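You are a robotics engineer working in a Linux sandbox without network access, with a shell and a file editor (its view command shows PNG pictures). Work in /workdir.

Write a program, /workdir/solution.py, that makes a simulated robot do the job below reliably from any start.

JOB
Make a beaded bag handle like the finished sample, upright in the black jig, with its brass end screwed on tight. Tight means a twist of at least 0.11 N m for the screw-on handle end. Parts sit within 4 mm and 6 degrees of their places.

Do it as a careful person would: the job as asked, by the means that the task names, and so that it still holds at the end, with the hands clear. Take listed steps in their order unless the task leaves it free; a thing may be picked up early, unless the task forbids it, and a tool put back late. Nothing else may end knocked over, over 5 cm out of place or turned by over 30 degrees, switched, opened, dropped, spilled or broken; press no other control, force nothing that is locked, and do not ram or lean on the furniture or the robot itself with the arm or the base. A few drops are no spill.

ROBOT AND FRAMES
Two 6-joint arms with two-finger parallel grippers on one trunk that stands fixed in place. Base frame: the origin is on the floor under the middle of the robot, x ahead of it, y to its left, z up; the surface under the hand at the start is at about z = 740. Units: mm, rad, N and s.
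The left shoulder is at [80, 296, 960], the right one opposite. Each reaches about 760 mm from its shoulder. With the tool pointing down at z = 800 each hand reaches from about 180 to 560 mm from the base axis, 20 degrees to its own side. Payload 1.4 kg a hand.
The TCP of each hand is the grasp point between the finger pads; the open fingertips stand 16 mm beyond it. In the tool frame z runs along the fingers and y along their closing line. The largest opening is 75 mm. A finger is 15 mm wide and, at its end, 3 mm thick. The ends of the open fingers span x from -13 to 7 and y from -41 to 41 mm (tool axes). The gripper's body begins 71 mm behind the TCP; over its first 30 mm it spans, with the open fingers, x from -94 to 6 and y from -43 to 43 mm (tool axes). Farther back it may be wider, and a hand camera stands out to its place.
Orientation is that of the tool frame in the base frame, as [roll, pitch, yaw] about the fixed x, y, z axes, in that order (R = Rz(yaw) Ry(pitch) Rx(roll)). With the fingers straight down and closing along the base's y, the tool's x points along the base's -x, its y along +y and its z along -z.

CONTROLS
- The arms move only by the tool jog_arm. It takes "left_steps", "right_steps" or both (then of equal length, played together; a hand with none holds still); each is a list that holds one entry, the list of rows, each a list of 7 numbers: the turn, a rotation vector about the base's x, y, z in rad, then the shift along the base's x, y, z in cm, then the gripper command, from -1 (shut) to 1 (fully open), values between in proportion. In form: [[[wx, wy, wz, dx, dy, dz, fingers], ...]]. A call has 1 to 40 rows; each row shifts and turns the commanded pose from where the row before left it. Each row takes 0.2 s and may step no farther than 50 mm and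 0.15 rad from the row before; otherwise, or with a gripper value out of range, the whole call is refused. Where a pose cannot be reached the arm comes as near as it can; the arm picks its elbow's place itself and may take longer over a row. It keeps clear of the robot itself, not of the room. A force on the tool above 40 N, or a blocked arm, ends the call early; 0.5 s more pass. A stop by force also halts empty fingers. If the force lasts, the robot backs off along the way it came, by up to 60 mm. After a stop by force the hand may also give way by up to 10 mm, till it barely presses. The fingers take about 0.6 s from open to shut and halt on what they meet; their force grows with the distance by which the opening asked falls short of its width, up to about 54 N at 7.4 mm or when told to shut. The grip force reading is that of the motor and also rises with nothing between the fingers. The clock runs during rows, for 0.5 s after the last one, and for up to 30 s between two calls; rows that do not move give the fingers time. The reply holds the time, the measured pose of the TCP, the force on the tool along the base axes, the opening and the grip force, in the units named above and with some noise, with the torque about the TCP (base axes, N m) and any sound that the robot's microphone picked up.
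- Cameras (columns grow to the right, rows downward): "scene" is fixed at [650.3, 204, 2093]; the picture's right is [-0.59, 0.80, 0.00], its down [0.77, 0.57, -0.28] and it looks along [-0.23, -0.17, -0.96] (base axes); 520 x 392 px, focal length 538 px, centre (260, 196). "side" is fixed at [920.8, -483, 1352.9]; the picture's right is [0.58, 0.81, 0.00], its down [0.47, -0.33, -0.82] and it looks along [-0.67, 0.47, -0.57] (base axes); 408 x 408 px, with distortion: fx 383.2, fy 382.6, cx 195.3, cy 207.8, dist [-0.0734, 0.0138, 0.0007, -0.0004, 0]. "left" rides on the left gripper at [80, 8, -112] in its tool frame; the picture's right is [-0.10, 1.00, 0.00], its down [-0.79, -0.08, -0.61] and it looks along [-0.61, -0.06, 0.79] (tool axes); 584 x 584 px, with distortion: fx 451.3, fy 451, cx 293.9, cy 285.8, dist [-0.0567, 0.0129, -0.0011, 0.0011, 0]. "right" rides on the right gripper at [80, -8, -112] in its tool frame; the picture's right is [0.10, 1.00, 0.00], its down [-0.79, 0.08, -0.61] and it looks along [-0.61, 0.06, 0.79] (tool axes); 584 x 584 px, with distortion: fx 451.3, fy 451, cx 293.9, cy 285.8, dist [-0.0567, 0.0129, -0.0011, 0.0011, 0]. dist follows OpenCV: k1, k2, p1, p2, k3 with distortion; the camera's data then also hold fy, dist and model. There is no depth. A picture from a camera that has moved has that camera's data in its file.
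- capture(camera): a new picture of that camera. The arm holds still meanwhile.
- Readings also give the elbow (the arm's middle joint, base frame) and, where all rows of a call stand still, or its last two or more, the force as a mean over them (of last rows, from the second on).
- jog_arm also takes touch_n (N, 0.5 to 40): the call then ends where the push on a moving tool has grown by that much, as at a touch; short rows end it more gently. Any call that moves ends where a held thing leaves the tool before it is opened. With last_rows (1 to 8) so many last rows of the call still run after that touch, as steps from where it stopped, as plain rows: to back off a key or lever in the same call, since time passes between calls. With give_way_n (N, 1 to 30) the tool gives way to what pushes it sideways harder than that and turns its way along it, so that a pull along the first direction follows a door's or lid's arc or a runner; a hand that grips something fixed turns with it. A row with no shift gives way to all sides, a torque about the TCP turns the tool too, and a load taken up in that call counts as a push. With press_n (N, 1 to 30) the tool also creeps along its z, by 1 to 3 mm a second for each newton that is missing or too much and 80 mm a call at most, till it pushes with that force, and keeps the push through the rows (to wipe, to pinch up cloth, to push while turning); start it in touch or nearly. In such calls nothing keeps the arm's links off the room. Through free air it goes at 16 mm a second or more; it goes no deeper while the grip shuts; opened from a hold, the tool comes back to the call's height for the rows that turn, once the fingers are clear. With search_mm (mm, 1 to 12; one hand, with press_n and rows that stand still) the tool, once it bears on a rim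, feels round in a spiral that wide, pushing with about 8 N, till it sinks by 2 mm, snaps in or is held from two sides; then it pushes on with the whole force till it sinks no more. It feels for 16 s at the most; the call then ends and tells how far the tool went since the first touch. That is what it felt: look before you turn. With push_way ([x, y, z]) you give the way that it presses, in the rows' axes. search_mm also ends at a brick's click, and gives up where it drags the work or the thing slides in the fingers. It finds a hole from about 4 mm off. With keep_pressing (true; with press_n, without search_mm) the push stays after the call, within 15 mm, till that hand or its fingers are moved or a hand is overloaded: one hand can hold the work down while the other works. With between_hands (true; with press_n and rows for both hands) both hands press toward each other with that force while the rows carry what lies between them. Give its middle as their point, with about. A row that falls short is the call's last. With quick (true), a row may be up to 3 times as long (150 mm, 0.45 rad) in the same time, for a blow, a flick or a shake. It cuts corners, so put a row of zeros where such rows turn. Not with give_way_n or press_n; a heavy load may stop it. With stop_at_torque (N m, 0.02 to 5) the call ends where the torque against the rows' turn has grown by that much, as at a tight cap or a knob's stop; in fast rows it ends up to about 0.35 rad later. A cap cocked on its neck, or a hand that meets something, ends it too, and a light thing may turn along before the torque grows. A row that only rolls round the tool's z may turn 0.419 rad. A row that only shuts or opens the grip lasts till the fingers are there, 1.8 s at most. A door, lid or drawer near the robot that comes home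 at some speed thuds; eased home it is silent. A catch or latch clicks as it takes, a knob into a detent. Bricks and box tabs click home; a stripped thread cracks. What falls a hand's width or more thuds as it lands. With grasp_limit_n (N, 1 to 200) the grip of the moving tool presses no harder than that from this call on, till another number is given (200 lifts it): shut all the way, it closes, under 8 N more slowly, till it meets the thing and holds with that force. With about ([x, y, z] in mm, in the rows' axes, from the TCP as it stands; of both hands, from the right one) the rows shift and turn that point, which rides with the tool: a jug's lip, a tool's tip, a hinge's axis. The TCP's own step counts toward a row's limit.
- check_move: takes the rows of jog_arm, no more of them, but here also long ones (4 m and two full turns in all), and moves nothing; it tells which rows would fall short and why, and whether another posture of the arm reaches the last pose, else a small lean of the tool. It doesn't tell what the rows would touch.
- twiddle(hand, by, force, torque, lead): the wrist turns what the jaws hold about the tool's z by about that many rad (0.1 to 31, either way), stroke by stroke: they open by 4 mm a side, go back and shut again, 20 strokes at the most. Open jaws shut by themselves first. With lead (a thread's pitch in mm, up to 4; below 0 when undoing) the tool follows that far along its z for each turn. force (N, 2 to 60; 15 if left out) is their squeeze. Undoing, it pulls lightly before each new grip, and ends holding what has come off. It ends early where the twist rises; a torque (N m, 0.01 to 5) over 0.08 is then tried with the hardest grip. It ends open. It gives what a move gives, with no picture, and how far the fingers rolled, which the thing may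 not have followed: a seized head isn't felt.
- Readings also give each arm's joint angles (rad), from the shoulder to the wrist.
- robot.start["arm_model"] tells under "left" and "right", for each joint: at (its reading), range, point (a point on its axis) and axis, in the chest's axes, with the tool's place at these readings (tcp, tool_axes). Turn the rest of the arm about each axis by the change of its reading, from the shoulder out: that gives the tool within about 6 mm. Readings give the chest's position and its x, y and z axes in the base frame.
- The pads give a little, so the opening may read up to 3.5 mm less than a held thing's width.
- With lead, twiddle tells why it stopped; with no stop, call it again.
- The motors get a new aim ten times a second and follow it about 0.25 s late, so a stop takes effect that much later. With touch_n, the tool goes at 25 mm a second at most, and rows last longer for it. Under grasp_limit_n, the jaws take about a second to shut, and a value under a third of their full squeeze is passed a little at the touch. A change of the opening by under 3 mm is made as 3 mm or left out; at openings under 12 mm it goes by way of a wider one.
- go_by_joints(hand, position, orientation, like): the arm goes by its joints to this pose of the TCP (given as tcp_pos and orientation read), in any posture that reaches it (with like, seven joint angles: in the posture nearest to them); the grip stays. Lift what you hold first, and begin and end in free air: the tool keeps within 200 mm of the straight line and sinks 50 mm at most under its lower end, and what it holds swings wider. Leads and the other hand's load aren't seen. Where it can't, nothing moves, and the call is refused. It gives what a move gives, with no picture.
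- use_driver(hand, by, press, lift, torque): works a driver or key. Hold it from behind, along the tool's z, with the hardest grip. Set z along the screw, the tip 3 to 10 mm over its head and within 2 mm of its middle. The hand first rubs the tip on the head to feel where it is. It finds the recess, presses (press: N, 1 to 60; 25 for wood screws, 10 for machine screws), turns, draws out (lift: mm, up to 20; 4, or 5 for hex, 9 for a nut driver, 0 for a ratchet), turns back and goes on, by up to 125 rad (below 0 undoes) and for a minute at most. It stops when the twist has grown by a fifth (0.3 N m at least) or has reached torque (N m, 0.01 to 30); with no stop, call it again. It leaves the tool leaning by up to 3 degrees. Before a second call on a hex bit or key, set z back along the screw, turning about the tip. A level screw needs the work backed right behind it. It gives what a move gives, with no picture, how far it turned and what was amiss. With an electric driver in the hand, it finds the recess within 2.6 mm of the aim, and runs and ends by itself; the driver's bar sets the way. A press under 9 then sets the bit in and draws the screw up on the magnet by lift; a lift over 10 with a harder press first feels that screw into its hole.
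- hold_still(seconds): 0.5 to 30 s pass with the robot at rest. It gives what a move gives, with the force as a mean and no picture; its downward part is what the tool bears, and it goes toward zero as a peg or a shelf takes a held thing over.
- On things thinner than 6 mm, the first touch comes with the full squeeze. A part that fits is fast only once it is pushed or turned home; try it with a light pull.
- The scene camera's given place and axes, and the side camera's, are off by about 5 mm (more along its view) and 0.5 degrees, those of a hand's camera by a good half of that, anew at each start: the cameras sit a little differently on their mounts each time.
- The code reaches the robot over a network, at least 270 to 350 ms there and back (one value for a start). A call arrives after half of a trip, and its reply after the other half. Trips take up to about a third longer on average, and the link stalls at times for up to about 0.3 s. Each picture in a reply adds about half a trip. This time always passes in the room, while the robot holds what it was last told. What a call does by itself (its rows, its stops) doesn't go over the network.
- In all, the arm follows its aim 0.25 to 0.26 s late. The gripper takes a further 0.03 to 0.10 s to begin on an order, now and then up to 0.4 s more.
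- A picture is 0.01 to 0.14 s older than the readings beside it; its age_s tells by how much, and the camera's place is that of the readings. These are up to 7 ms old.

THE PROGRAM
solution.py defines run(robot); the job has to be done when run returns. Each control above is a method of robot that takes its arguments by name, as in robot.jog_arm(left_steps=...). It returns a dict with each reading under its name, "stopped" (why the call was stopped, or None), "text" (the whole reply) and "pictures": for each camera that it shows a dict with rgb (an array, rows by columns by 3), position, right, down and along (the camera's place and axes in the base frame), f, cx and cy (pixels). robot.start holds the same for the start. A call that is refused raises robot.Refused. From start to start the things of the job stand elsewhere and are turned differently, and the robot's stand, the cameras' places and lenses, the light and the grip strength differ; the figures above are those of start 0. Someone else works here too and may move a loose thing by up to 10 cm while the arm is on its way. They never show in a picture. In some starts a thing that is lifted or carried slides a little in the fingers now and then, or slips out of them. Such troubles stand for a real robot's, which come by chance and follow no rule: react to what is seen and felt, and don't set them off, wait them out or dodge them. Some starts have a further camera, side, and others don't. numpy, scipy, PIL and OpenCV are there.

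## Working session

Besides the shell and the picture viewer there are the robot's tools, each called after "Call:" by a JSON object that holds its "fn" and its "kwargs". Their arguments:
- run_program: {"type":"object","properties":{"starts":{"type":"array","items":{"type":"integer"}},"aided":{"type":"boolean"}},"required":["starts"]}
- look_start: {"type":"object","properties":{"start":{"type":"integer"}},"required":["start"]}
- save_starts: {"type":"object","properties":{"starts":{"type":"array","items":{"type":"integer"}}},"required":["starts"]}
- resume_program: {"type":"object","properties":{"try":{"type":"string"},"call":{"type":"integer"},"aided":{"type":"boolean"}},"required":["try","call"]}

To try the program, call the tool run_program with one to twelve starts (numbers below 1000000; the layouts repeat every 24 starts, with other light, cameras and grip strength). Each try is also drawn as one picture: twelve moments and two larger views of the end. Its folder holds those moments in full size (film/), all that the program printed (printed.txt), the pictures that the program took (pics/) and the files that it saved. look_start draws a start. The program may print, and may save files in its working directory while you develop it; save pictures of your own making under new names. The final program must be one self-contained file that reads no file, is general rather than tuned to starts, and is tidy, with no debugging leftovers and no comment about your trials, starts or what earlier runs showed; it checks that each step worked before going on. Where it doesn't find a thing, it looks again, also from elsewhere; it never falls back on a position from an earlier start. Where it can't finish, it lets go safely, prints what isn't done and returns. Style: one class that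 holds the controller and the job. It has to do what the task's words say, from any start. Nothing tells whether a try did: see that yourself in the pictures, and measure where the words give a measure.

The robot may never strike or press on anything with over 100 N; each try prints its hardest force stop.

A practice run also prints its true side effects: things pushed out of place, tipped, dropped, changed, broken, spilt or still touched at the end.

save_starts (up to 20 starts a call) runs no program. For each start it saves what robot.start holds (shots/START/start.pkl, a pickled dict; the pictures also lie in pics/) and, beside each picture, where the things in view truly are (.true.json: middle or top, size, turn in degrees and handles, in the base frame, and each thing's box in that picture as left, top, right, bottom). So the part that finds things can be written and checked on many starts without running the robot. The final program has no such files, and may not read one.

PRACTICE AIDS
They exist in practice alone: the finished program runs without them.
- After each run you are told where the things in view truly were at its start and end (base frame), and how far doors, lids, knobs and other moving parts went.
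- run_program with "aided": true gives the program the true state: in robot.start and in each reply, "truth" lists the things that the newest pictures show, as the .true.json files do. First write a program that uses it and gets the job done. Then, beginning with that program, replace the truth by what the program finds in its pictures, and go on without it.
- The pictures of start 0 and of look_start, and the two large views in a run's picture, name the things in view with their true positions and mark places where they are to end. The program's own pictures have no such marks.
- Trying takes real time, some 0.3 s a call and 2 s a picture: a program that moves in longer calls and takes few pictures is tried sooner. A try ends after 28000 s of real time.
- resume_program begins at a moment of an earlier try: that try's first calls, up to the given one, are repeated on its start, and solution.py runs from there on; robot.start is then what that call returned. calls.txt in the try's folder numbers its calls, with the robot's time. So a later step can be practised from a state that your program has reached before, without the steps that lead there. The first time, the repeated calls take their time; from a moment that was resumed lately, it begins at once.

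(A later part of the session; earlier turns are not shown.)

```bash
cd /workdir && cat src/b_consts.py src/c_core.py
```

```text
# ---------------------------------------------------------------- settings

STILL = (np.zeros(3), np.zeros(3))
WORK_SPOT = np.array([550.0, 0.0, 760.0])
BACKLASH = 0.11 * DEG
# How an arm differs from its readings: the usual value of each error, and its spread.
ARM_ERRORS = {
    "offset": (np.array([0, 0.8, -0.5, 1.0, 0, 0]) * DEG, np.array([0.9, 0.9, 0.9, 3.0, 2.5, 3.0]) * DEG),
    "sag": (np.array([0, 0.3, 0, 1.8, 2.2, 0]) * DEG, np.array([0.01, 0.3, 0.3, 0.8, 0.8, 0.01]) * DEG),
    "base": (np.array([6, 0, 7.5, 0, -DEG, 0]), np.array([10, 5, 4, 0.3 * DEG, 0.4 * DEG, 0.01 * DEG])),
    "tool": (np.array([0.9, 0, -1.1]), np.full(3, 0.8)),
    "slack": (np.zeros(9), np.array([0.08 * DEG] * 3 + [0.16 * DEG] * 3 + [0.4] * 3)),
}
# By how much friction keeps each joint behind its command; at the shoulder it grows with the load.
LAG = np.array([0.11, 0.265, 0.15, 0.15, 0.14, 0.16]) * DEG
STRAIGHT_ELBOW = 0.42
FREE_Z = TABLE_Z + 44
TIGHT = 0.2
SCREW_TURN = 2208.0
LEEWAY = 25.0
EDGE = 0.016
SWELL = 0.8
MIN_POINTS = 12
# The share of its outline that has to lie on edges for a thing to count as still there, and as found on the table.
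FAINTLY = 0.35
CLEARLY = {"jig": 0.5, "rod": 0.62, "end": 0.68, **dict.fromkeys(BEADS, 0.45)}

# How to hold each part: its point `hold` comes to the point `pad` of the tool, whose axes in the part's frame
# are tool_axes(pitch, lean). `twins` are the turns that leave the part as it is.
HALF_TURNS = [yawed(0), yawed(180)]
GRIPS = {
    "rod": SimpleNamespace(hold=86 * UP, pad=8 * UP, force=200, twins=HALF_TURNS,
                           pitches=(20, 15, 10, 5), leans=range(-40, 41, 5)),
    "end": SimpleNamespace(hold=29 * UP, pad=9 * UP, force=40, twins=HALF_TURNS,
                           pitches=(46, 43, 40, 37, 34, 20, 10), leans=(0, 90)),
    **dict.fromkeys(BEADS, SimpleNamespace(
        hold=0 * UP, pad=np.array([1.0, 0.0, 10.5]), force=30, pitches=(49, 47, 45, 35, 25, 15, 5), leans=(0,),
        twins=[turn([flip, 0, 0]) @ yawed(angle) for flip in (0, np.pi) for angle in range(0, 360, 10)])),
}
# The patches of the table that the cameras search in turn.
PATCHES = [np.array([x, y, TABLE_Z]) for x in (370, 530, 690) for y in (-360, -180, 0, 180, 360)]
# The places that they turn to in search of the sample.
OUTLOOKS = [np.array([x, y, 860.0]) for x in (780, 620) for y in (-150, 150, -330, 330)]


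class Setback(Exception):
    """A step did not work and has to be tried anew."""


def require(condition, trouble):
    if not condition:
        raise Setback(trouble)


def other(hand):
    return HANDS[hand == "left"]


def kind_of(name):
    return name.split()[0]


def eased(full_steps):
    """Shares of a way, from 0 to 1, with a gentle start and end and no step above 1 / full_steps."""
    count = int(np.ceil(full_steps))
    if count <= 1:
        return np.array([0.0, 1.0])
    speeds = np.r_[0.25, 0.65, np.ones(count - 1), 0.65, 0.25]
    return np.r_[0, np.cumsum(speeds)] / speeds.sum()


class HandleMaker:
    """The controller (estimate, cameras, motion) and the job."""

    def __init__(self, robot):
        self.robot = robot
        self.reading = robot.start
        chest = np.array(robot.start["chest position"], float)
        self.arms = {hand: read_arm(robot.start["arm_model"][hand], chest) for hand in HANDS}
        self.joints = {hand: self.read_joints(hand) for hand in HANDS}
        self.play = dict.fromkeys(HANDS, 0.0)
        self.lag = {hand: np.zeros(6) for hand in HANDS}
        self.opening = dict.fromkeys(HANDS, OPEN)
        self.things, self.obstacles, self.grips = {}, {}, {}
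        self.fixed, self.fallen, self.last_seen = set(), set(), {}
        self.stack, self.screwing = [], None
        self.blocks, self.state, self.cov = {}, np.zeros(0), np.zeros((0, 0))
        self.mounts, self.table_light = {}, dict.fromkeys(HANDS, np.array([0.5, 0.35, 0.17]))
        for name, picture in robot.start["pictures"].items():
            view = make_view(name, picture)
            if name in HANDS:
                position, rot = self.read_pose(name)
                self.mounts[name] = (rot.T @ (view.position - position), rot.T @ view.rot)
                self.declare((name, "mount"), [3.0] * 3 + [0.25 * DEG] * 3)
            else:
                self.declare((name, "mount"), [6.0] * 3 + [0.5 * DEG] * 3)
        for hand in HANDS:
            for block, (usual, spread) in ARM_ERRORS.items():
                self.declare((hand, block), spread)
                self.value(hand, block)[:] = usual

    # ------------------------------------------------------------ the estimate

    def declare(self, key, spread):
        """Starts a block of the state afresh, with these standard deviations or this covariance."""
        spread = np.asarray(spread, float)
        if key not in self.blocks:
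            self.blocks[key] = slice(len(self.state), len(self.state) + len(spread))
            self.state = np.pad(self.state, (0, len(spread)))
            self.cov = np.pad(self.cov, (0, len(spread)))
        block = self.blocks[key]
        self.state[block] = 0
        self.cov[block, :] = self.cov[:, block] = 0
        self.cov[block, block] = np.diag(spread ** 2) if spread.ndim == 1 else spread

    def value(self, *key):
        return self.state[self.blocks[key]]

    def read_pose(self, hand):
        return (np.array(self.reading[hand + "_tcp_pos"], float),
                Rotation.from_euler("xyz", self.reading[hand + "_orientation"]).as_matrix())

    def read_joints(self, hand):
        """The joint angles, refined by the finer reading of the tool's pose."""
        rounded = np.array(self.reading[hand + "_joint angles"], float)[JOINTS]
        q, miss = inverse(self.arms[hand], *self.read_pose(hand), rounded)
        return q if miss < 1 else rounded

    def take_reading(self, reply):
        """Takes new readings; the slack in the joints changes where an arm has moved."""
        self.reading = reply
        for hand in HANDS:
            old, self.joints[hand] = self.joints[hand], self.read_joints(hand)
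            moved = self.joints[hand] - old
            self.play[hand] = np.clip(self.play[hand] + moved[0], -BACKLASH, BACKLASH)
            keep = 0.995 if np.abs(moved).max() < 0.0025 else 0.85 * np.exp(-np.abs(moved).max() / 0.3)
            block = self.blocks[hand, "slack"]
            self.state[block] *= keep
            self.cov[block, :] *= keep
            self.cov[:, block] *= keep
            self.cov[block, block] += np.diag(ARM_ERRORS["slack"][1] ** 2) * (1 - keep ** 2)

    def joint_errors(self, hand, q):
        """By how much the joints truly differ from these readings, and gravity's lever on each."""
        position, rot, points, axes = forward(self.arms[hand], q)
        centre = position + rot @ [-44, 0, -130]
        lever = (axes * np.cross(centre - points, -UP)).sum(1) / 300
        errors = self.value(hand, "offset") + self.value(hand, "sag") * lever + self.value(hand, "slack")[:6]
        errors[0] -= self.play[hand]
        return errors, lever

    def true_arm(self, hand):
        arm, base = self.arms[hand], self.value(hand, "base")
        rot = turn(base[3:])
        shift = WORK_SPOT - rot @ WORK_SPOT + base[:3] + self.value(hand, "slack")[6:]
        return SimpleNamespace(at=arm.at, limits=arm.limits, points=arm.points @ rot.T + shift, axes=arm.axes @ rot.T,
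                               tcp=rot @ (arm.tcp + arm.tool @ self.value(hand, "tool")) + shift, tool=rot @ arm.tool)

    def hand_pose(self, hand):
        """The tool's true position and axes, and its twist for a change of the state."""
        errors, lever = self.joint_errors(hand, self.joints[hand])
        position, rot, points, axes = forward(self.true_arm(hand), self.joints[hand] + errors)
        by_joint = np.vstack([np.cross(points, axes).T, axes.T])
        twist = np.zeros((6, len(self.state)))
        twist[:, self.blocks[hand, "offset"]] = by_joint
        twist[:, self.blocks[hand, "sag"]] = by_joint * lever
        twist[:, self.blocks[hand, "slack"]] = np.c_[by_joint, np.eye(6, 3)]
        twist[:, self.blocks[hand, "base"]] = twist_about(WORK_SPOT)
        twist[:3, self.blocks[hand, "tool"]] = rot
        return position, rot, twist

    def mounted_pose(self, key, hand, position, rot):
        """Pose and twist of what sits at a pose on a hand (or in the room), corrected by a block of the state."""
        if hand:
            base, axes, twist = self.hand_pose(hand)
        else:
            base, axes, twist = np.zeros(3), np.eye(3), np.zeros((6, len(self.state)))
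        change = self.state[self.blocks[key]]
        position = base + axes @ (position + change[:3])
        twist[:, self.blocks[key]] = twist_about(position) @ np.kron(np.eye(2), axes)
        return position, axes @ turn(change[3:]) @ rot, twist

    def pose(self, name):
        thing = self.things[name]
        return self.mounted_pose((name, "pose"), thing.hand, thing.position, thing.rot)

    def put(self, name, shape, position, rot, spread, hand=None, pivot=(0, 0, 0)):
        """Enters a thing at a pose in the room, from where it may ride on a hand.

        `spread` tells how unsure that is, along and about the axes of that hand, or else its own;
        the turns are in degrees, about the point `pivot` of the thing."""
        position = np.asarray(position, float)
        if hand:
            base, axes, _ = self.hand_pose(hand)
            position, rot = axes.T @ (position - base), axes.T @ rot
        self.things[name] = SimpleNamespace(shape=shape, hand=hand, position=position, rot=rot)
        root = twist_about(rot @ np.asarray(pivot, float)) @ np.kron(np.diag([1, DEG]), np.eye(3) if hand else rot) * spread
        self.declare((name, "pose"), root @ root.T)

    def loosen(self, name, spread, hand=None, pivot=(0, 0, 0)):
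        """Keeps a thing where it is believed to be, but allows that it has moved."""
        self.put(name, self.things[name].shape, *self.pose(name)[:2], spread, hand, pivot)

    # ------------------------------------------------------------ seeing

    def look(self, camera):
        """A new picture, taken when the arm has come to rest."""
        for _ in range(3):
            view = make_view(camera, self.robot.capture(camera=camera)["pictures"][camera])
            if camera not in HANDS:
                break
            position, rot = self.read_pose(camera)
            if np.linalg.norm(view.position - position - rot @ self.mounts[camera][0]) < 3.5:
                break
            self.take_reading(self.robot.hold_still(seconds=0.5))
        self.aim(view)
        return view

    def aim(self, view):
        """Sets a view's pose from the estimate and returns its twist."""
        hand = view.name if view.name in HANDS else None
        place = self.mounts[hand] if hand else view.given
        view.position, view.rot, twist = self.mounted_pose((view.name, "mount"), hand, *place)
        return twist

    def screens(self, view, name=None):
        """What may hide a thing in a view: (pieces, position, axes, margin) of the hands and the other things."""
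        found = []
        for hand in HANDS:
            if name != hand + " fingers":
                parts = fingers(self.reading[hand + "_width"], WHOLE_FINGER) + HAND_BODY
                margin = 0.8 if hand in (view.name, name and self.things[name].hand) else 2.0
                found.append((parts + [HAND_CAMERA] * (hand != view.name), *self.hand_pose(hand)[:2], margin))
        found += [(thing.shape, *self.pose(key)[:2], 0.7) for key, thing in self.things.items() if key != name]
        return found + [(parts, np.zeros(3), np.eye(3), 0.0) for parts in self.obstacles.values()]

    @staticmethod
    def unhidden(view, points, screens):
        clear = in_frame(view, project(view, points)) & (depth(view, points) > 40)
        for parts, position, rot, margin in screens:
            eye, local = (view.position - position) @ rot, (points - position) @ rot
            for part in parts:
                clear[clear] = ~crossed(part, eye, local[clear], margin)
        return clear

    def contour(self, view, name, screens):
        """The visible outline of a thing: points, normals, and their motion (px) for a change of the state."""
        twist = -self.aim(view)
        position, rot, own_twist = self.pose(name)
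        shape = self.things[name].shape
        points, normals = [], []
        for part in shape:
            rest = ([fellow for fellow in shape if fellow is not part], position, rot, 0.4)
            marks = [mark for mark in part.marks if breadth(view, position + mark @ rot.T) > 3]
            rim = part.points if part.gleam is None or abs(rot[2, 2]) > 0.7 else part.gleam
            for line in (rim, *marks):
                p, n = outline(view, position + line @ rot.T)
                clear = self.unhidden(view, p, screens + [rest] + [([part], position, rot, -0.1)] * (line is not rim))
                points.append(p[clear])
                normals.append(n[clear])
        points, normals = np.concatenate(points), np.concatenate(normals)
        twist = twist + own_twist
        rows = np.c_[normals, np.cross(points, normals)] @ twist * (view.f / depth(view, points))[:, None]
        return points, normals, rows, twist

    def track(self, view, name, need=0.5):
        """Fits a thing's outline to a view. Keeps the fit, and returns its share of edges, if that reaches `need`."""
        before, information = self.state.copy(), np.linalg.inv(self.cov)
        screens, random = self.screens(view, name), np.random.default_rng(0)
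        best = SimpleNamespace(merit=need, share=0.0, state=before, cov=self.cov)
        for attempt in range(4):
            self.state = before + (0.8 * root_of(self.cov) @ random.normal(size=len(before)) if attempt else 0)
            share, total = self.fit_outline(view, name, screens, before, information)
            merit = share - 0.003 * (self.state - before) @ information @ (self.state - before)
            if merit > best.merit:
                best = SimpleNamespace(merit=merit, share=share, state=self.state, cov=np.linalg.inv(total))
            if merit > 0.75:
                break
        self.state, self.cov = best.state, (best.cov + best.cov.T) / 2
        self.aim(view)
        return best.share

    def fit_outline(self, view, name, screens, before, information):
        """One search and refinement from the present state: the share of edges, and the information after it."""
        points, normals, rows, twist = self.contour(view, name, screens)
        if len(points) < MIN_POINTS:
            return 0.0, information
        spread = twist @ self.cov @ twist.T
        found = search_outline(view, points, normals, spread, twist @ (before - self.state))
        self.state = before + self.cov @ twist.T @ np.linalg.pinv(spread, 1e-12) @ found
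        for window in (4, 3, 2, 2, 2):
            points, normals, rows, _ = self.contour(view, name, screens)
            if len(points) < MIN_POINTS:
                return 0.0, information
            offsets, strength = find_edges(view, points, normals, window)
            trust = np.clip(strength / EDGE - 0.5, 0, 1) / (1 + (offsets / (0.35 * window)) ** 2) ** 2
            weights = trust * min(1.0, 70 / len(points)) / 0.6 ** 2
            gain = rows.T * weights - np.outer(rows.T @ weights, weights) / (weights.sum() + 1 / SWELL ** 2)
            total = information + gain @ rows
            self.state = self.state + np.linalg.solve(total, gain @ offsets - information @ (self.state - before))
        near = np.abs(offsets) < np.maximum(0.9, 0.35 * view.f / depth(view, points))
        return float(np.mean(near & (strength > EDGE))), total

    def track_fingers(self, view, hand):
        """Fits the outline of a hand's fingers, which tells its own camera's mount and the other one where it is."""
        name = hand + " fingers"
        self.put(name, fingers(self.reading[hand + "_width"]), *self.hand_pose(hand)[:2], [0.02] * 6, hand)
        self.track(view, name, 0.4)
        del self.things[name]

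    def see(self, camera, *names):
        """Takes a picture and fits these things to it; returns the names of those that were found."""
        view = self.look(camera)
        for hand in {self.things[name].hand for name in names} - {None, camera}:
            self.track_fingers(view, hand)
        return {name for name in names if self.track(view, name)}

    # ------------------------------------------------------------ moving

    def jog(self, hand, steps, **options):
        """Plays (shift, turn) steps; tells why the arm stopped early, or None."""
        grip = float(2 * self.opening[hand] / OPEN - 1)
        rows = []
        for shift, spin in steps:
            count = 1 + int(max(np.linalg.norm(shift) / 49, np.linalg.norm(spin) / 0.149))
            rows += [[*map(float, spin / count), *map(float, shift / count / 10), grip]] * count
        for first in range(0, len(rows), 40):
            try:
                self.take_reading(self.robot.jog_arm(**{hand + "_steps": [rows[first:first + 40]]}, **options))
            except self.robot.Refused as refusal:
                raise Setback(f"a move was refused: {refusal}") from refusal
            halt = self.reading["stopped"] or next((why for key, why in self.reading.items() if "out of reach" in key), None)
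            if halt:
                self.lag[hand] = np.zeros(6)
                return halt
        return None

    def set_opening(self, hand, opening, **options):
        self.opening[hand] = opening
        self.jog(hand, [STILL] * 3, **options)
        return self.reading[hand + "_width"]

    def joints_for(self, hand, position, rot, margin=0.03):
        """The joint readings at which the tool truly has a pose, or None where it can't."""
        arm = self.true_arm(hand)
        guess = np.array([0, 0.5, 1.5, 0.5, np.pi / 2, 0])
        guess[0] = np.sign(arm.axes[0, 2]) * heading_of(position - arm.points[0]) * DEG
        q, miss = inverse(arm, position, rot, guess)
        q = q - self.joint_errors(hand, q)[0]
        inside = (q > arm.limits[:, 0] + margin).all() and (q < arm.limits[:, 1] - margin).all()
        return q if miss < 0.5 and inside and q[2] > STRAIGHT_ELBOW else None

    def follow(self, hand, path, **options):
        """Leads the arm through a list of joint readings that begins with the present ones, making up for friction."""
        at, poses = path[0], []
        for q in path:
            lag = LAG * [1, self.joint_errors(hand, q)[1][1], 1, 1, 1, 1]
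            moves = np.abs(q - at) > 0.25 * lag
            self.lag[hand] = np.where(moves, np.sign(q - at) * lag, self.lag[hand])
            at = np.where(moves, q, at)
            poses.append(forward(self.arms[hand], at + self.lag[hand])[:2])
        steps = [(b[0] - a[0], rotvec(b[1] @ a[1].T)) for a, b in zip(poses, poses[1:])]
        return self.jog(hand, steps + [STILL], **options)

    def held(self, hand):
        return next((name for name, thing in self.things.items() if thing.hand == hand), None)

    def hand_parts(self, hand, opening=None):
        """The pieces of a hand and of what it holds, in the tool frame."""
        parts = fingers(opening or self.reading[hand + "_width"], WHOLE_FINGER) + HAND_BODY + [HAND_CAMERA]
        name = self.held(hand)
        if name:
            base, axes, _ = self.hand_pose(hand)
            position, rot, _ = self.pose(name)
            parts = parts + placed(self.things[name].shape, (position - base) @ axes, axes.T @ rot)
        return parts

    def clear(self, hand, poses, margin, floor=FREE_Z, ignore=None, opening=None):
        """Whether a hand, at each of these poses, stays over a floor and keeps a margin from all that is known."""
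        around = placed(self.hand_parts(other(hand)), *self.hand_pose(other(hand))[:2]) + sum(self.obstacles.values(), [])
        for name, thing in self.things.items():
            if name != ignore and not thing.hand:
                around += placed(thing.shape, *self.pose(name)[:2])
        parts = self.hand_parts(hand, opening)
        return all(own.points[:, 2].min() > floor and all(apart(own, part, margin) for part in around)
                   for pose in poses for own in placed(parts, *pose))

    def joint_path(self, hand, start, goal):
        """Joint readings, a row apart, with all joints turning evenly."""
        poses = [forward(self.arms[hand], q)[:2] for q in np.linspace(start, goal, 9)]
        largest = max(max(np.linalg.norm(b[0] - a[0]) / 36, np.linalg.norm(rotvec(b[1] @ a[1].T)) / 0.12)
                      for a, b in zip(poses, poses[1:]))
        return [start + (goal - start) * share for share in eased(8 * largest)[1:]]

    def travel(self, hand, position, rot):
        """Goes to a pose through free air, raising the arm at the shoulder as far as the way needs. Tells if it could."""
        start, goal = self.joints[hand], self.joints_for(hand, position, rot)
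        if goal is None or not self.clear(hand, [(position, rot)], 6.0):
            return False
        arm = self.true_arm(hand)
        for margin in (20.0, 8.0, 0.0):
            for lift in (0.0, 0.15, 0.3, 0.5, 0.8):
                raised = np.array([0, -lift, 0, 0, 0, 0])
                stops = [start, start + raised, goal + raised, goal] if lift else [start, goal]
                path = [start] + [q for a, b in zip(stops, stops[1:]) for q in self.joint_path(hand, a, b)]
                poses = [forward(arm, q + self.joint_errors(hand, q)[0])[:2] for q in path]
                midway = [pose for pose in poses if min(np.linalg.norm(pose[0] - poses[end][0]) for end in (0, -1)) > margin]
                if self.clear(hand, midway, margin):
                    halt = self.follow(hand, path)
                    require(not halt, f"the {hand} arm was stopped on its way: {halt}")
                    return True
        return False

    def step(self, hand, shift, spin=(0, 0, 0), point=(0, 0, 0), pace=25.0, turn_pace=0.1, **options):
        """Shifts a point of the tool and turns about it, along the room's true axes, as far as the arm reaches."""
        arm, path = self.true_arm(hand), [self.joints[hand]]
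        true_q = path[0] + self.joint_errors(hand, path[0])[0]
        position, rot = forward(arm, true_q)[:2]
        for share in eased(max(np.linalg.norm(shift) / pace, np.linalg.norm(spin) / turn_pace))[1:]:
            axes = turn(share * np.asarray(spin)) @ rot
            true_q, miss = inverse(arm, position + share * np.asarray(shift) + (rot - axes) @ point, axes, true_q)
            if miss > 1.0:
                break
            path.append(true_q - self.joint_errors(hand, true_q - self.joint_errors(hand, path[-1])[0])[0])
        return self.follow(hand, path, **options)

    def go(self, hand, position, rot, point=(0, 0, 0), **options):
        """One straight move of a point of the tool to a position."""
        now, axes, _ = self.hand_pose(hand)
        spin = rotvec(rot @ axes.T)
        return self.step(hand, position - now - axes @ point, spin * (np.linalg.norm(spin) > 0.7 * DEG), point, **options)

    def viewpoint(self, hand, target, distance, pitch, heading, off_axis=22.0):
        """The tool pose from which its camera sees a target beyond the fingertips."""
        rot = tool_axes(pitch, heading)
        sight = rot @ [-np.sin(off_axis * DEG), 0, np.cos(off_axis * DEG)]
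        return target - distance * sight - rot @ self.mounts[hand][0], rot

    def watch(self, hand, target, choices):
        """Takes a camera to the first free viewpoint out of (distance, pitch, heading) choices. Tells if it could."""
        now, axes, _ = self.hand_pose(hand)
        for choice in choices:
            position, rot = self.viewpoint(hand, target, *choice)
            if np.linalg.norm(position - now) < 12 and np.linalg.norm(rotvec(rot @ axes.T)) < 3 * DEG:
                return True
            if (self.joints_for(hand, position, rot, 0.06) is not None and self.clear(hand, [(position, rot)], 20.0)
                    and self.travel(hand, position, rot)):
                return True
        return False

    def park(self, hand):
        return self.travel(hand, np.array([330.0, 300.0 * SIDE[hand], 1000.0]), tool_axes(70, 0))

    def radial(self, hand, position):
        """The heading from a shoulder to a position."""
        return heading_of(position - self.arms[hand].points[0])
```

```bash
cd /workdir && cat src/d_find.py src/z_run.py
```

```text
    # ------------------------------------------------------------ finding things

    def loose(self, kind=None):
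        """The names of the things, of one kind or of all, that lie about on the table."""
        return [name for name, thing in self.things.items()
                if not thing.hand and name not in self.fixed and kind in (None, kind_of(name))]

    def forget(self, name):
        self.last_seen[kind_of(name)] = self.pose(name)[0]
        self.fixed.discard(name)
        del self.things[name]

    def in_view(self, view, name):
        """The share of a thing's outline that a view shows."""
        position, rot, _ = self.pose(name)
        whole = sum(len(outline(view, position + part.points @ rot.T)[0]) for part in self.things[name].shape)
        return len(self.contour(view, name, self.screens(view, name))[0]) / max(whole, 1)

    def balance(self, view):
        """Works out a view's colours, with the bare wood of the table as their measure."""
        if view.tints is None:
            places = plane(12, TABLE_Z).reshape(-1, 3)
            light = sample(view.light, project(view, places[None]))[0][self.unhidden(view, places, self.screens(view))]
            warmth = light[:, 0] / (light[:, 2] + 1e-3)
            if (warmth > 1.5).sum() > 40:
                self.table_light[view.name] = np.median(light[warmth >= np.median(warmth[warmth > 1.5])], 0)
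            view.tints = tint((view.light / self.table_light[view.name] + 1e-3) ** (1 / 2.2))

    def has_its_colour(self, view, name):
        """Whether a thing, as far as a view shows it, has the colour of its kind."""
        self.balance(view)
        position, rot, _ = self.pose(name)
        inside = np.concatenate([0.3 * part.centre + 0.7 * part.points[np.linspace(0, len(part.points) - 1, 40, dtype=int)]
                                 for part in self.things[name].shape[:2]]) @ rot.T + position
        inside = inside[self.unhidden(view, inside, self.screens(view, name))]
        if len(inside) < MIN_POINTS:
            return True
        return likeness(sample(view.tints, project(view, inside[None])))[colour_of(kind_of(name))].mean() > 0.15

    def try_guess(self, view, name, position, rot, spread, pivot):
        """What the estimate would be with a thing that seems to lie so in a view, and how many edges speak for that."""
        self.put(name, SHAPES[kind_of(name)], position, rot, spread, pivot=pivot)
        twist, seed = self.aim(view), position + rot @ pivot
        carried, ray = twist[:3] + np.cross(twist[3:].T, seed).T, seed - view.position
        link = np.eye(len(self.state))
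        link[self.blocks[name, "pose"]][:3] += carried - np.outer(ray / ray[2], carried[2])
        before, score = (self.state, self.cov), 0.0
        self.cov = link @ self.cov @ link.T
        share = self.in_view(view, name) > 0.5 and self.track(view, name, CLEARLY[kind_of(name)])
        if share and self.has_its_colour(view, name):
            score = (share - 0.4) * len(self.contour(view, name, self.screens(view, name))[0])
        outcome = SimpleNamespace(score=score, thing=self.things.pop(name), state=self.state, cov=self.cov)
        self.state, self.cov = before
        self.aim(view)
        return outcome

    def adopt(self, name, outcome):
        self.things[name], self.state, self.cov = outcome.thing, outcome.state, outcome.cov

    def discover(self, view):
        """Enters the things that a view shows for the first time."""
        self.balance(view)
        for kind in sorted(SHAPES, key=lambda kind: (kind == "white", colour_of(kind) == "brass")):
            if kind in self.things:
                continue
            for choices in guesses(view, kind, False) if kind not in self.fallen else guesses(view, kind, True):
                names = [f"{kind} bead {number}" for number in range(1, 30)] if kind in BEADS else [kind]
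                name = next((name for name in names if name not in self.things), None)
                position, rot, _, pivot = choices[0]
                if name and self.unhidden(view, (position + rot @ pivot)[None], self.screens(view))[0]:
                    best = max((self.try_guess(view, name, *guess) for guess in choices), key=attrgetter("score"))
                    if best.score:
                        self.adopt(name, best)
                        self.aim(view)
            if kind == "rod" and kind in self.things:
                self.note_rest()

    def note_rest(self):
        position, rot, _ = self.pose("rod")
        self.obstacles["rest"] = placed(REST, np.r_[position[:2], ROD_REST_Z], tool_axes(0, heading_of(rot[:, 2])))

    def scan(self, hand):
        """Takes a picture, drops the loose things that have left their places and enters new ones.

        Returns the names of those that it has found where they were."""
        view, seen = self.look(hand), set()
        for name in self.loose():
            if within_sight(view, self.pose(name)[0]) and self.in_view(view, name) > 0.55:
                share = self.track(view, name, FAINTLY)
                if not share:
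                    self.forget(name)
                elif share > CLEARLY[kind_of(name)] and self.has_its_colour(view, name):
                    seen.add(name)
        self.discover(view)
        return seen

    def look_over(self, place, distance, swerve=0):
        """Scans the table about a place, with the hand of that side."""
        hand = HANDS[int(place[1] < 0)]
        if self.opening[hand] < OPEN:
            self.set_opening(hand, OPEN)
        heading = self.radial(hand, place) + swerve
        choices = [(distance * share, pitch, heading, 32) for share in (1, 0.85) for pitch in range(90, 45, -8)]
        choices.sort(key=lambda choice: -choice[0] * np.sin((choice[1] - 32) * DEG))
        if self.watch(hand, place, choices) or (self.park(other(hand)) and self.watch(hand, place, choices)):
            return self.scan(hand)
        return set()

    def confirm(self, name):
        """Looks closely at a loose thing from two sides, and forgets it unless it is there."""
        hold, sightings = GRIPS[kind_of(name)].hold, 0
        self.loosen(name, [3.0, 3.0, 2.0, 1.0, 1.0, 3.0], pivot=hold)
        for swerve in (25, -25, 0, 45):
            if name in self.things and sightings < 2:
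                position, rot, _ = self.pose(name)
                sightings += name in self.look_over(position + rot @ hold / 2, 290, swerve)
        if name in self.things and not sightings:
            self.forget(name)
        return name in self.things

    def find(self, kind):
        """Returns the name of a loose thing of a kind, for which it searches the table as far as need be."""
        near = self.last_seen.get(kind, WORK_SPOT)
        patches = sorted(PATCHES, key=lambda place: np.linalg.norm(place - near))
        for swerve, patch in product((0, 30), patches):
            if not self.loose(kind):
                self.look_over(patch, 400, swerve)
            for name in self.loose(kind):
                if name in self.things and self.confirm(name):
                    return name
        raise Setback(f"found no {kind} part")

    def get_bearings(self):
        """Finds the jig, and learns the arms' errors by looking at it from several sides."""
        for hand in HANDS:
            self.track_fingers(make_view(hand, self.robot.start["pictures"][hand]), hand)
            self.park(hand)
        for patch in sorted(PATCHES, key=lambda place: np.linalg.norm(place - WORK_SPOT)):
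            if "jig" not in self.things:
                self.look_over(patch, 400)
        require("jig" in self.things, "found no jig")
        for hand in HANDS:
            self.park(other(hand))
            seen = 0
            for distance, pitch, heading in ((350, 66, 25), (240, 42, -5), (250, 50, 75), (380, 50, 45)):
                if self.watch(hand, self.pose("jig")[0] + 20 * UP, [(distance, pitch, -SIDE[hand] * heading)]):
                    seen += len(self.see(hand, "jig"))
            require(seen >= 2, f"the {hand} camera does not make out the jig")
        self.fixed.add("jig")

    def read_handle(self, place, radius, distances, pitch, swerve):
        """Looks for a finished handle about a place: the foot of its beads and their kinds, or twice None."""
        hand = HANDS[int(place[1] < 0)]
        if not self.watch(hand, place, [(distance, pitch, self.radial(hand, place) + swerve, 30) for distance in distances]):
            return None, None
        view = self.look(hand)
        self.balance(view)
        feet = plane(2.5, TABLE_Z + JIG_HEIGHT - SLOT_DEPTH + ROD_SHOULDER).reshape(-1, 3)
        feet = feet[np.linalg.norm((feet - place)[:, :2], axis=1) < radius]
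        for height in (0, STACK[-1] / 2, STACK[-1] + END_COLLAR):
            feet = feet[self.unhidden(view, feet + height * UP, self.screens(view)[:2])] if len(feet) else feet
        return read_column(view, feet) if len(feet) else (None, None)

    def read_sample(self):
        """Finds the sample and returns its beads from the bottom up, as two views agree on them."""
        for place in OUTLOOKS:
            foot, order = self.read_handle(place, 200, (450, 500), 55, 0)
            readings = [order]
            for swerve in (0, 25, -25) if order else ():
                closer, order = self.read_handle(foot + 95 * UP, 50, (340, 380, 420), 40, swerve)
                if order and order in readings:
                    self.obstacles["sample"] = placed(SAMPLE, np.r_[closer[:2], TABLE_Z], np.eye(3))
                    return order
                readings.append(order)
        raise Setback("could not read the sample")


def run(robot):
    HandleMaker(robot).make()
```

```bash
cd /workdir && cat src/e_job.py
```

```text
    # ------------------------------------------------------------ handling parts

    def in_tool(self, name, point):
        """A point of a held thing, in the frame of its hand."""
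        position, rot, _ = self.pose(name)
        base, axes, _ = self.hand_pose(self.things[name].hand)
        return (position + rot @ point - base) @ axes

    def rod_point(self, height):
        position, rot, _ = self.pose("rod")
        return position + height * rot[:, 2]

    def end_heading(self, lean):
        """The heading from which a tool sets the brass end on, so that the two tabs are parallel when it is tight."""
        return wrap(heading_of(self.pose("jig")[1][:, 0]) + SCREW_TURN + lean, 180)

    def hover_pose(self, kind, hand, pitch, lean, height):
        """The tool's pose when it holds a part upright, at a height over where it is to go in."""
        if kind == "rod":
            jig, upright, _ = self.pose("jig")
            foot, rot = jig + JIG_HEIGHT * UP, upright @ tool_axes(pitch, lean)
        else:
            foot = self.rod_point(ROD_LENGTH + (BEADS[kind].height / 2 if kind in BEADS else 0))
            heading = self.radial(hand, foot)
            if kind == "end":
                heading += np.clip(self.end_heading(lean) - heading, -LEEWAY, LEEWAY)
            rot = tool_axes(pitch, heading)
        return foot + height * UP + GRIPS[kind].hold - rot @ GRIPS[kind].pad, rot

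    def grip_pose(self, name, grip):
        """The tool's pose for a grip on a thing, with the fingertips just over what it lies on."""
        position, rot, _ = self.pose(name)
        way = GRIPS[kind_of(name)]
        axes = rot @ grip.twin @ tool_axes(grip.pitch, grip.lean)
        tcp = position + rot @ way.hold - axes @ way.pad
        ground = TABLE_Z
        if kind_of(name) in BEADS:
            ground = max(ground, position[2] + (self.things[name].shape[0].points @ rot[2]).min())
        tips = min((part.points @ axes[2]).min() for part in fingers(grip.width + 18)) + tcp[2]
        return tcp + max(0.0, ground + 1.5 - tips) * UP, axes, ground

    def choose_grip(self, name):
        """The easiest grip that is free, and in reach both where the thing lies and where it is to go."""
        kind, (position, rot, _) = kind_of(name), self.pose(name)
        way, grips = GRIPS[kind], []
        for hand, twin, pitch, lean in product(HANDS, way.twins, way.pitches, way.leans):
            axes = rot @ twin @ tool_axes(pitch, lean)
            if axes[2, 2] < -0.5 and abs(axes[2, 1]) < (0.65 if kind == "rod" else 0.2):
                swerve = np.arccos(np.clip(axes[:, 1] @ level(self.radial(hand, position) + 90), -1, 1)) / DEG
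                cost = 0.25 * swerve + 100 * abs(axes[2, 1]) - pitch - 0.1 * SIDE[hand] * position[1]
                if kind == "end":
                    cost += 100 * (abs(self.end_heading(lean) - self.radial(hand, self.pose("jig")[0])) > LEEWAY)
                width = np.ptp(SHAPES[kind][-1].points @ tool_axes(pitch, lean)[:, 1])
                grips.append(SimpleNamespace(hand=hand, twin=twin, pitch=pitch, lean=lean, width=width, cost=cost))
        for slack, margin in ((0.1, 5.0), (0.06, 2.5), (0.02, 0.5)):
            for grip in sorted(grips, key=lambda grip: grip.cost):
                tcp, axes, ground = self.grip_pose(name, grip)
                poses = [(tcp + rise * UP, axes) for rise in (0, 30, 65)]
                goals = [self.hover_pose(kind, grip.hand, grip.pitch, grip.lean, height) for height in (-20, 45)]
                if (all(self.joints_for(grip.hand, *pose, slack) is not None for pose in poses + goals)
                        and self.clear(grip.hand, poses, margin, ground, name, grip.width + 18)):
                    return grip
        raise Setback(f"found no free grip on the {kind} part")

    def close_in(self, hand, position):
        """Makes up for what the arm has fallen short of a position, by short guarded moves."""
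        for _ in range(4):
            now, axes, _ = self.hand_pose(hand)
            miss = position - now
            if abs(miss @ axes[:, 1]) < 1.2 and np.hypot(*miss[:2]) < 2.0 and -1.5 < miss[2] < 2.0:
                return
            require(np.linalg.norm(self.reading[hand + "_force"]) < 12, f"the {hand} hand met something")
            self.step(hand, 0.9 * miss, touch_n=12)
        require(np.linalg.norm(position - self.hand_pose(hand)[0]) < 4, f"the {hand} hand did not get to its place")

    def shut_on(self, hand, name, width):
        found = self.set_opening(hand, 0.0, grasp_limit_n=GRIPS[kind_of(name)].force)
        require(max(1.5, width - 4.5) < found < width + 2.5, f"the fingers did not get hold of the {name}")
        self.loosen(name, [1.0, 1.0, 1.0, 1.5, 1.5, 1.5], hand, GRIPS[kind_of(name)].hold)

    def fetch(self, kind):
        """Picks up a part, unless a hand still holds it. Returns the hand and the part's name."""
        for hand in HANDS:
            if self.held(hand):
                return hand, self.held(hand)
        name = self.find(kind)
        if kind == "rod":
            self.note_rest()
        grip = self.choose_grip(name)
        hand = grip.hand
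        self.things[name].rot, grip.twin = self.things[name].rot @ grip.twin, np.eye(3)
        self.set_opening(hand, grip.width + 18)
        position, rot, _ = self.grip_pose(name, grip)
        require(self.travel(hand, position + 55 * UP, rot), f"found no way to the {name}")
        for height in (25, 11, 0):
            view = self.look(hand)
            if not self.track(view, name, FAINTLY):
                self.loosen(name, [4.0, 4.0, 3.0, 2.0, 2.0, 6.0], pivot=GRIPS[kind].hold)
                if not self.track(view, name, FAINTLY):
                    self.forget(name)
                    raise Setback(f"the {name} is not where it was")
            position, rot, _ = self.grip_pose(name, grip)
            self.go(hand, position + height * UP, rot, touch_n=15)
        self.close_in(hand, position)
        self.shut_on(hand, name, grip.width)
        grip.source, self.grips[hand] = self.hand_pose(hand)[:2], grip
        self.step(hand, 14 * UP, pace=5.0)
        self.step(hand, 50 * UP)
        return hand, name

    def still_held(self, hand):
        """Tells whether a hand still has its load, and forgets a load that is gone."""
        name = self.held(hand)
        if name and self.reading[hand + "_width"] < max(1.5, self.grips[hand].width - 8):
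            self.forget(name)
        return self.held(hand) is not None

    def gauge(self, name, target, slide):
        """Looks at a held thing and its target with both cameras, allowing that it has slid in the fingers."""
        hand = self.things[name].hand
        for share in (slide, 2.5):
            require(self.still_held(hand), f"the {name} has slipped out of the fingers")
            turns = [10, 6, 4] if name == "rod" else [2, 4, 2]
            self.loosen(name, share * np.array([3.0, 0.8, 3.0, *turns]), hand, GRIPS[kind_of(name)].hold)
            if name in self.see(hand, name, *[target] * (target == "rod")):
                self.see(other(hand), name, target)
                return
        raise Setback(f"lost sight of the {name}")

    def set_in(self, name, target, mouth, goal, depth):
        """Carries a held thing over its target, lines up its point `mouth` and lowers it by `depth` past the goal.

        `goal` gives the place for that point and the turn that the thing still needs."""
        hand = self.things[name].hand
        grip = self.grips[hand]
        require(self.still_held(hand), f"the {name} has slipped out of the fingers")
        if target == "jig":
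            posts = [[(distance, 42, heading * SIDE[hand]) for distance in (250, 290, 330, 370)] for heading in (52, 78)]
        else:
            posts = [[(distance, pitch, 54 * SIDE[hand], 40) for distance in (350, 390) for pitch in (52, 46)]]
        if self.opening[other(hand)] < OPEN:
            self.set_opening(other(hand), OPEN)
        self.watch(other(hand), goal()[0] + 10 * UP, posts[0])
        hover = self.hover_pose(kind_of(name), hand, grip.pitch, grip.lean, 38)
        require(self.travel(hand, *hover) or (self.park(other(hand)) and self.travel(hand, *hover)),
                f"found no way to carry the {name}")

        def miss():
            position, rot, _ = self.pose(name)
            return goal()[0] - position - rot @ mouth

        for attempt in range(12):
            if attempt < len(posts):
                choices = sum(posts[attempt:], [])
                require(self.watch(other(hand), goal()[0] + 10 * UP, choices), "found no place to watch from")
            self.gauge(name, target, 0.3 if attempt else 1.0)
            height, spin = 7 if attempt else 20, goal()[1]
            shift = miss() + height * UP
            if attempt > 1:
                if np.hypot(*shift[:2]) < 0.4 + 0.1 * attempt and abs(shift[2]) < 4:
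                    break
                shift, spin = shift * [0.9, 0.9, abs(shift[2]) > 3], spin * (np.linalg.norm(spin) > 3 * DEG)
            point, axes = self.in_tool(name, mouth), self.hand_pose(hand)[1]
            for share in (1, 0.7, 0.4, 0):
                turned = turn(share * spin) @ axes
                if self.joints_for(hand, goal()[0] + height * UP - turned @ point, turned) is not None:
                    break
            self.step(hand, shift, share * spin * (np.linalg.norm(spin) > 1.2 * DEG), point)
        else:
            raise Setback(f"could not line up the {name}")
        for push in range(4):
            self.step(hand, miss() * [push > 0, push > 0, 1] - (depth + 1.5) * UP, pace=4.0, touch_n=14)
            self.gauge(name, target, 0.3)
            require(np.hypot(*miss()[:2]) < 4.0, f"the {name} went past its place")
            if miss()[2] > 0.7 * depth:
                return
            require(np.linalg.norm(self.reading[hand + "_force"]) < 10, f"the {name} does not go in")
        raise Setback(f"the {name} does not go in")

    def let_go(self, hand, opening):
        """Opens the fingers; what they held stays in the room."""
        if self.held(hand):
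            self.loosen(self.held(hand), [1.5, 1.5, 1.0, 1.0, 1.0, 3.0])
        self.set_opening(hand, opening)

    def back_off(self, hand):
        """Takes an empty hand level away from the rod, or any hand up from where it is low."""
        position, axes, _ = self.hand_pose(hand)
        by_rod = "jig" in self.things and np.hypot(*(position - self.pose("jig")[0])[:2]) < 45
        if by_rod and not self.held(hand):
            self.step(hand, 15 * UP - 60 * level(heading_of(axes[:, 1]) - 90))
        elif by_rod or position[2] < FREE_Z + 40:
            self.step(hand, max(30, FREE_Z + 50 - position[2]) * UP)

    # ------------------------------------------------------------ the steps of the job

    def install(self, kind, put_in):
        """Fetches a part and puts it in. Returns the hand, empty and drawn back, once the part has left it in any way."""
        hand, name = self.fetch(kind)
        try:
            put_in(hand, name)
        except Setback as setback:
            if self.still_held(hand):
                raise
            self.report(setback)
        self.let_go(hand, self.grips[hand].width + 20)
        self.back_off(hand)
        if name in self.things:
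            self.forget(name)
        return hand

    def shows_at(self, hand, name, position, rot, spread):
        """Whether a part sits at a pose on the jig or the rod, as the other hand sees it, or this one from any side."""
        self.put(name, SHAPES[kind_of(name)], position, rot, spread, pivot=20 * UP * (name == "rod"))
        target = position + 80 * UP * (name == "rod")
        for camera, swerve in ((other(hand), None), (hand, 0), (hand, 35), (hand, -35)):
            heading = self.radial(hand, target) + (swerve or 0)
            if swerve is None or self.watch(hand, target, [(280, pitch, heading) for pitch in (40, 50)]):
                view = self.look(camera)
                if self.track(view, name, 0.45) and (name == "rod" or self.has_its_colour(view, name)):
                    return True
        self.forget(name)
        return False

    def rod_seat(self):
        position, rot, _ = self.pose("jig")
        return position + (JIG_HEIGHT - SLOT_DEPTH) * UP, rot

    def lower_rod(self, hand, name):
        def goal():
            seat, rot = self.rod_seat()
            return seat + SLOT_DEPTH * UP, rotvec(rot @ self.pose(name)[1].T)

        self.set_in(name, "jig", np.zeros(3), goal, 12)
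        for _ in range(3):
            self.step(hand, (self.rod_seat()[0] - self.pose(name)[0]) * UP, pace=4.0, touch_n=12)
            self.let_go(hand, 16.0)
            self.loosen(name, [1.0, 1.0, 6.0, 2.0, 2.0, 3.0], pivot=20 * UP)
            require(name in self.see(other(hand), "jig", name), "lost sight of the rod")
            if self.pose(name)[0][2] < self.rod_seat()[0][2] + 2.0:
                return
            self.shut_on(hand, name, self.grips[hand].width)
        raise Setback("the rod does not go down into the jig")

    def stand_rod(self):
        hand = self.install("rod", self.lower_rod)
        require(self.shows_at(hand, "rod", *self.rod_seat(), [0.6, 0.6, 0.8, 1.2, 1.2, 2.0]), "the rod is not in the jig")
        self.fixed.add("rod")
        self.see(hand, "rod")

    def stack_top(self):
        return ROD_SHOULDER + sum(BEADS[kind].height for kind in self.stack)

    def onto_rod(self, name, mouth, depth):
        def goal():
            return self.rod_point(ROD_LENGTH), np.cross(self.pose(name)[1][:, 2], self.pose("rod")[1][:, 2])

        self.loosen("rod", [0.3, 0.3, 0.3, 0.7, 0.7, 0.5], pivot=20 * UP)
        self.set_in(name, "rod", mouth, goal, depth)

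    def thread_bead(self, kind):
        half = BEADS[kind].height / 2
        seat = self.stack_top() + half

        def slide_down(hand, name):
            self.onto_rod(name, -half * UP, 10)
            self.step(hand, self.rod_point(max(seat + 2, ROD_LENGTH - 82)) - self.pose(name)[0], pace=12.0)

        hand, name = self.install(kind, slide_down), f"{kind} bead on the rod"
        pose = self.rod_point(seat), self.pose("rod")[1]
        require(self.shows_at(hand, name, *pose, [1.2, 1.2, 1.5, 1.5, 1.5, 1.0]), f"there is no {name}")
        del self.things[name]
        self.obstacles.setdefault("stack", []).extend(placed(SHAPES[kind], *pose))
        self.stack.append(kind)

    def tool_heading(self, hand):
        return heading_of(self.hand_pose(hand)[1][:, 1]) - 90

    def take_end_anew(self, hand, highest):
        """Turns the open hand back about the brass end, at most to a heading, and grips its tab, flat or by the edges."""
        way = GRIPS["end"]
        for looked in (False, True):
            position, rot, _ = self.pose("end")
            if not looked:
                heading = highest - (highest - heading_of(rot[:, 0])) % 90
            axes = tool_axes(32, heading + wrap(heading_of(rot[:, 0]) - heading, 90))
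            tcp = position + way.hold - axes @ way.pad
            if looked:
                self.close_in(hand, tcp)
            else:
                self.go(hand, position + way.hold, axes, way.pad, turn_pace=0.14)
                if not self.see(hand, "end") | self.see(other(hand), "end"):
                    self.loosen("end", [4.0, 4.0, 3.0, 3.0, 3.0, 20.0])
                    if not self.see(hand, "end") | self.see(other(hand), "end"):
                        self.forget("end")
                        raise Setback("the brass end is no longer on the rod")
        self.grips[hand].width = np.ptp(END[1].points @ (axes[:, 1] @ rot))
        self.shut_on(hand, "end", self.grips[hand].width)

    def turn_end(self, hand, degrees, **options):
        """Turns the brass end clockwise, pressing lightly. Returns why it stopped early, and the twist after it."""
        halt = self.step(hand, -degrees / 90 * UP, -degrees * DEG * UP, self.in_tool("end", np.zeros(3)), turn_pace=0.1, **options)
        return halt, self.reading[hand + "_torque"][2]

    def screw_on_end(self):
        """Screws the brass end on by quarter turns about the rod, and returns the twist that it took at last."""
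        if "end" not in self.fixed:
            self.screwing, _ = self.fetch("end")
            self.onto_rod("end", np.zeros(3), 5.5)
            self.fixed.add("end")
        hand, free = self.screwing, []
        lowest = self.radial(hand, self.rod_point(ROD_LENGTH)) - 44
        for stroke in range(60):
            if not self.held(hand):
                self.take_end_anew(hand, lowest + 96)
            degrees = max(self.tool_heading(hand) - lowest - 24 * (stroke == 0), 10)
            halt, twist = self.turn_end(hand, degrees, stop_at_torque=TIGHT)
            idle = np.median(free) if free else 0.05
            for _ in range(3 if halt else 0):
                twist = self.turn_end(hand, 4)[1]
                if twist - idle > TIGHT:
                    break
            self.let_go(hand, 44.0)
            gap = self.pose("end")[0][2] - self.rod_point(self.stack_top())[2]
            if twist - idle > TIGHT and gap < 3.0:
                self.back_off(hand)
                return twist - idle
            free += [twist] * (not halt)
        raise Setback("the brass end does not get tight")

    # ------------------------------------------------------------ the whole job

    def recover(self):
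        """After a setback: empty hands open, and both get into free air."""
        for hand in HANDS:
            if not self.still_held(hand) or self.held(hand) in self.fixed:
                self.let_go(hand, max(self.opening[hand], 44.0))
            self.back_off(hand)

    @staticmethod
    def report(setback):
        print(f"Setback: {setback}.")

    def persist(self, step, *arguments):
        """Tries a step until it works, a few times at most."""
        for tries_left in range(5, -1, -1):
            try:
                return step(*arguments)
            except Setback as setback:
                self.report(setback)
                self.recover()
                if not tries_left:
                    raise

    def inspect(self, order):
        """Looks whether the handle in the jig is like the sample."""
        for hand in HANDS:
            self.park(hand)
        require(any(self.read_handle(self.rod_point(130), 25, (340, 380, 420), 40, swerve)[1] == order
                    for swerve in (0, 25, -25)), "the handle does not look like the sample")

    def clear_away(self):
        """Puts back what a hand still holds, and takes both hands clear."""
        self.recover()
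        for hand in filter(self.held, HANDS):
            self.park(other(hand))
            position, rot = self.grips[hand].source
            require(self.travel(hand, position + 55 * UP, rot), f"found no way to put the {self.held(hand)} back")
            self.go(hand, position, rot, touch_n=12)
            self.let_go(hand, self.grips[hand].width + 18)
            self.step(hand, 60 * UP)
        for hand in HANDS:
            self.park(hand)

    def make(self):
        to_do = ["standing the rod in the jig", "threading the beads", "screwing the end on tight", "the last check"]
        try:
            self.persist(self.get_bearings)
            order = self.persist(self.read_sample)
            for side in SIDE.values():
                self.persist(self.look_over, np.array([500, 230 * side, TABLE_Z]), 400)
            self.persist(self.stand_rod)
            del to_do[0]
            for kind in order:
                self.persist(self.thread_bead, kind)
            del to_do[0]
            twist = self.persist(self.screw_on_end)
            del to_do[0]
            self.inspect(order)
            print(f"Done: {', '.join(order)}, and the brass end tight with {twist:.2f} N m.")
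        except Setback as setback:
            print(f"Not done: {', '.join(to_do)} ({setback}).")
        try:
            self.persist(self.clear_away)
        except Setback as setback:
            print(f"Not done: clearing away ({setback}).")
```

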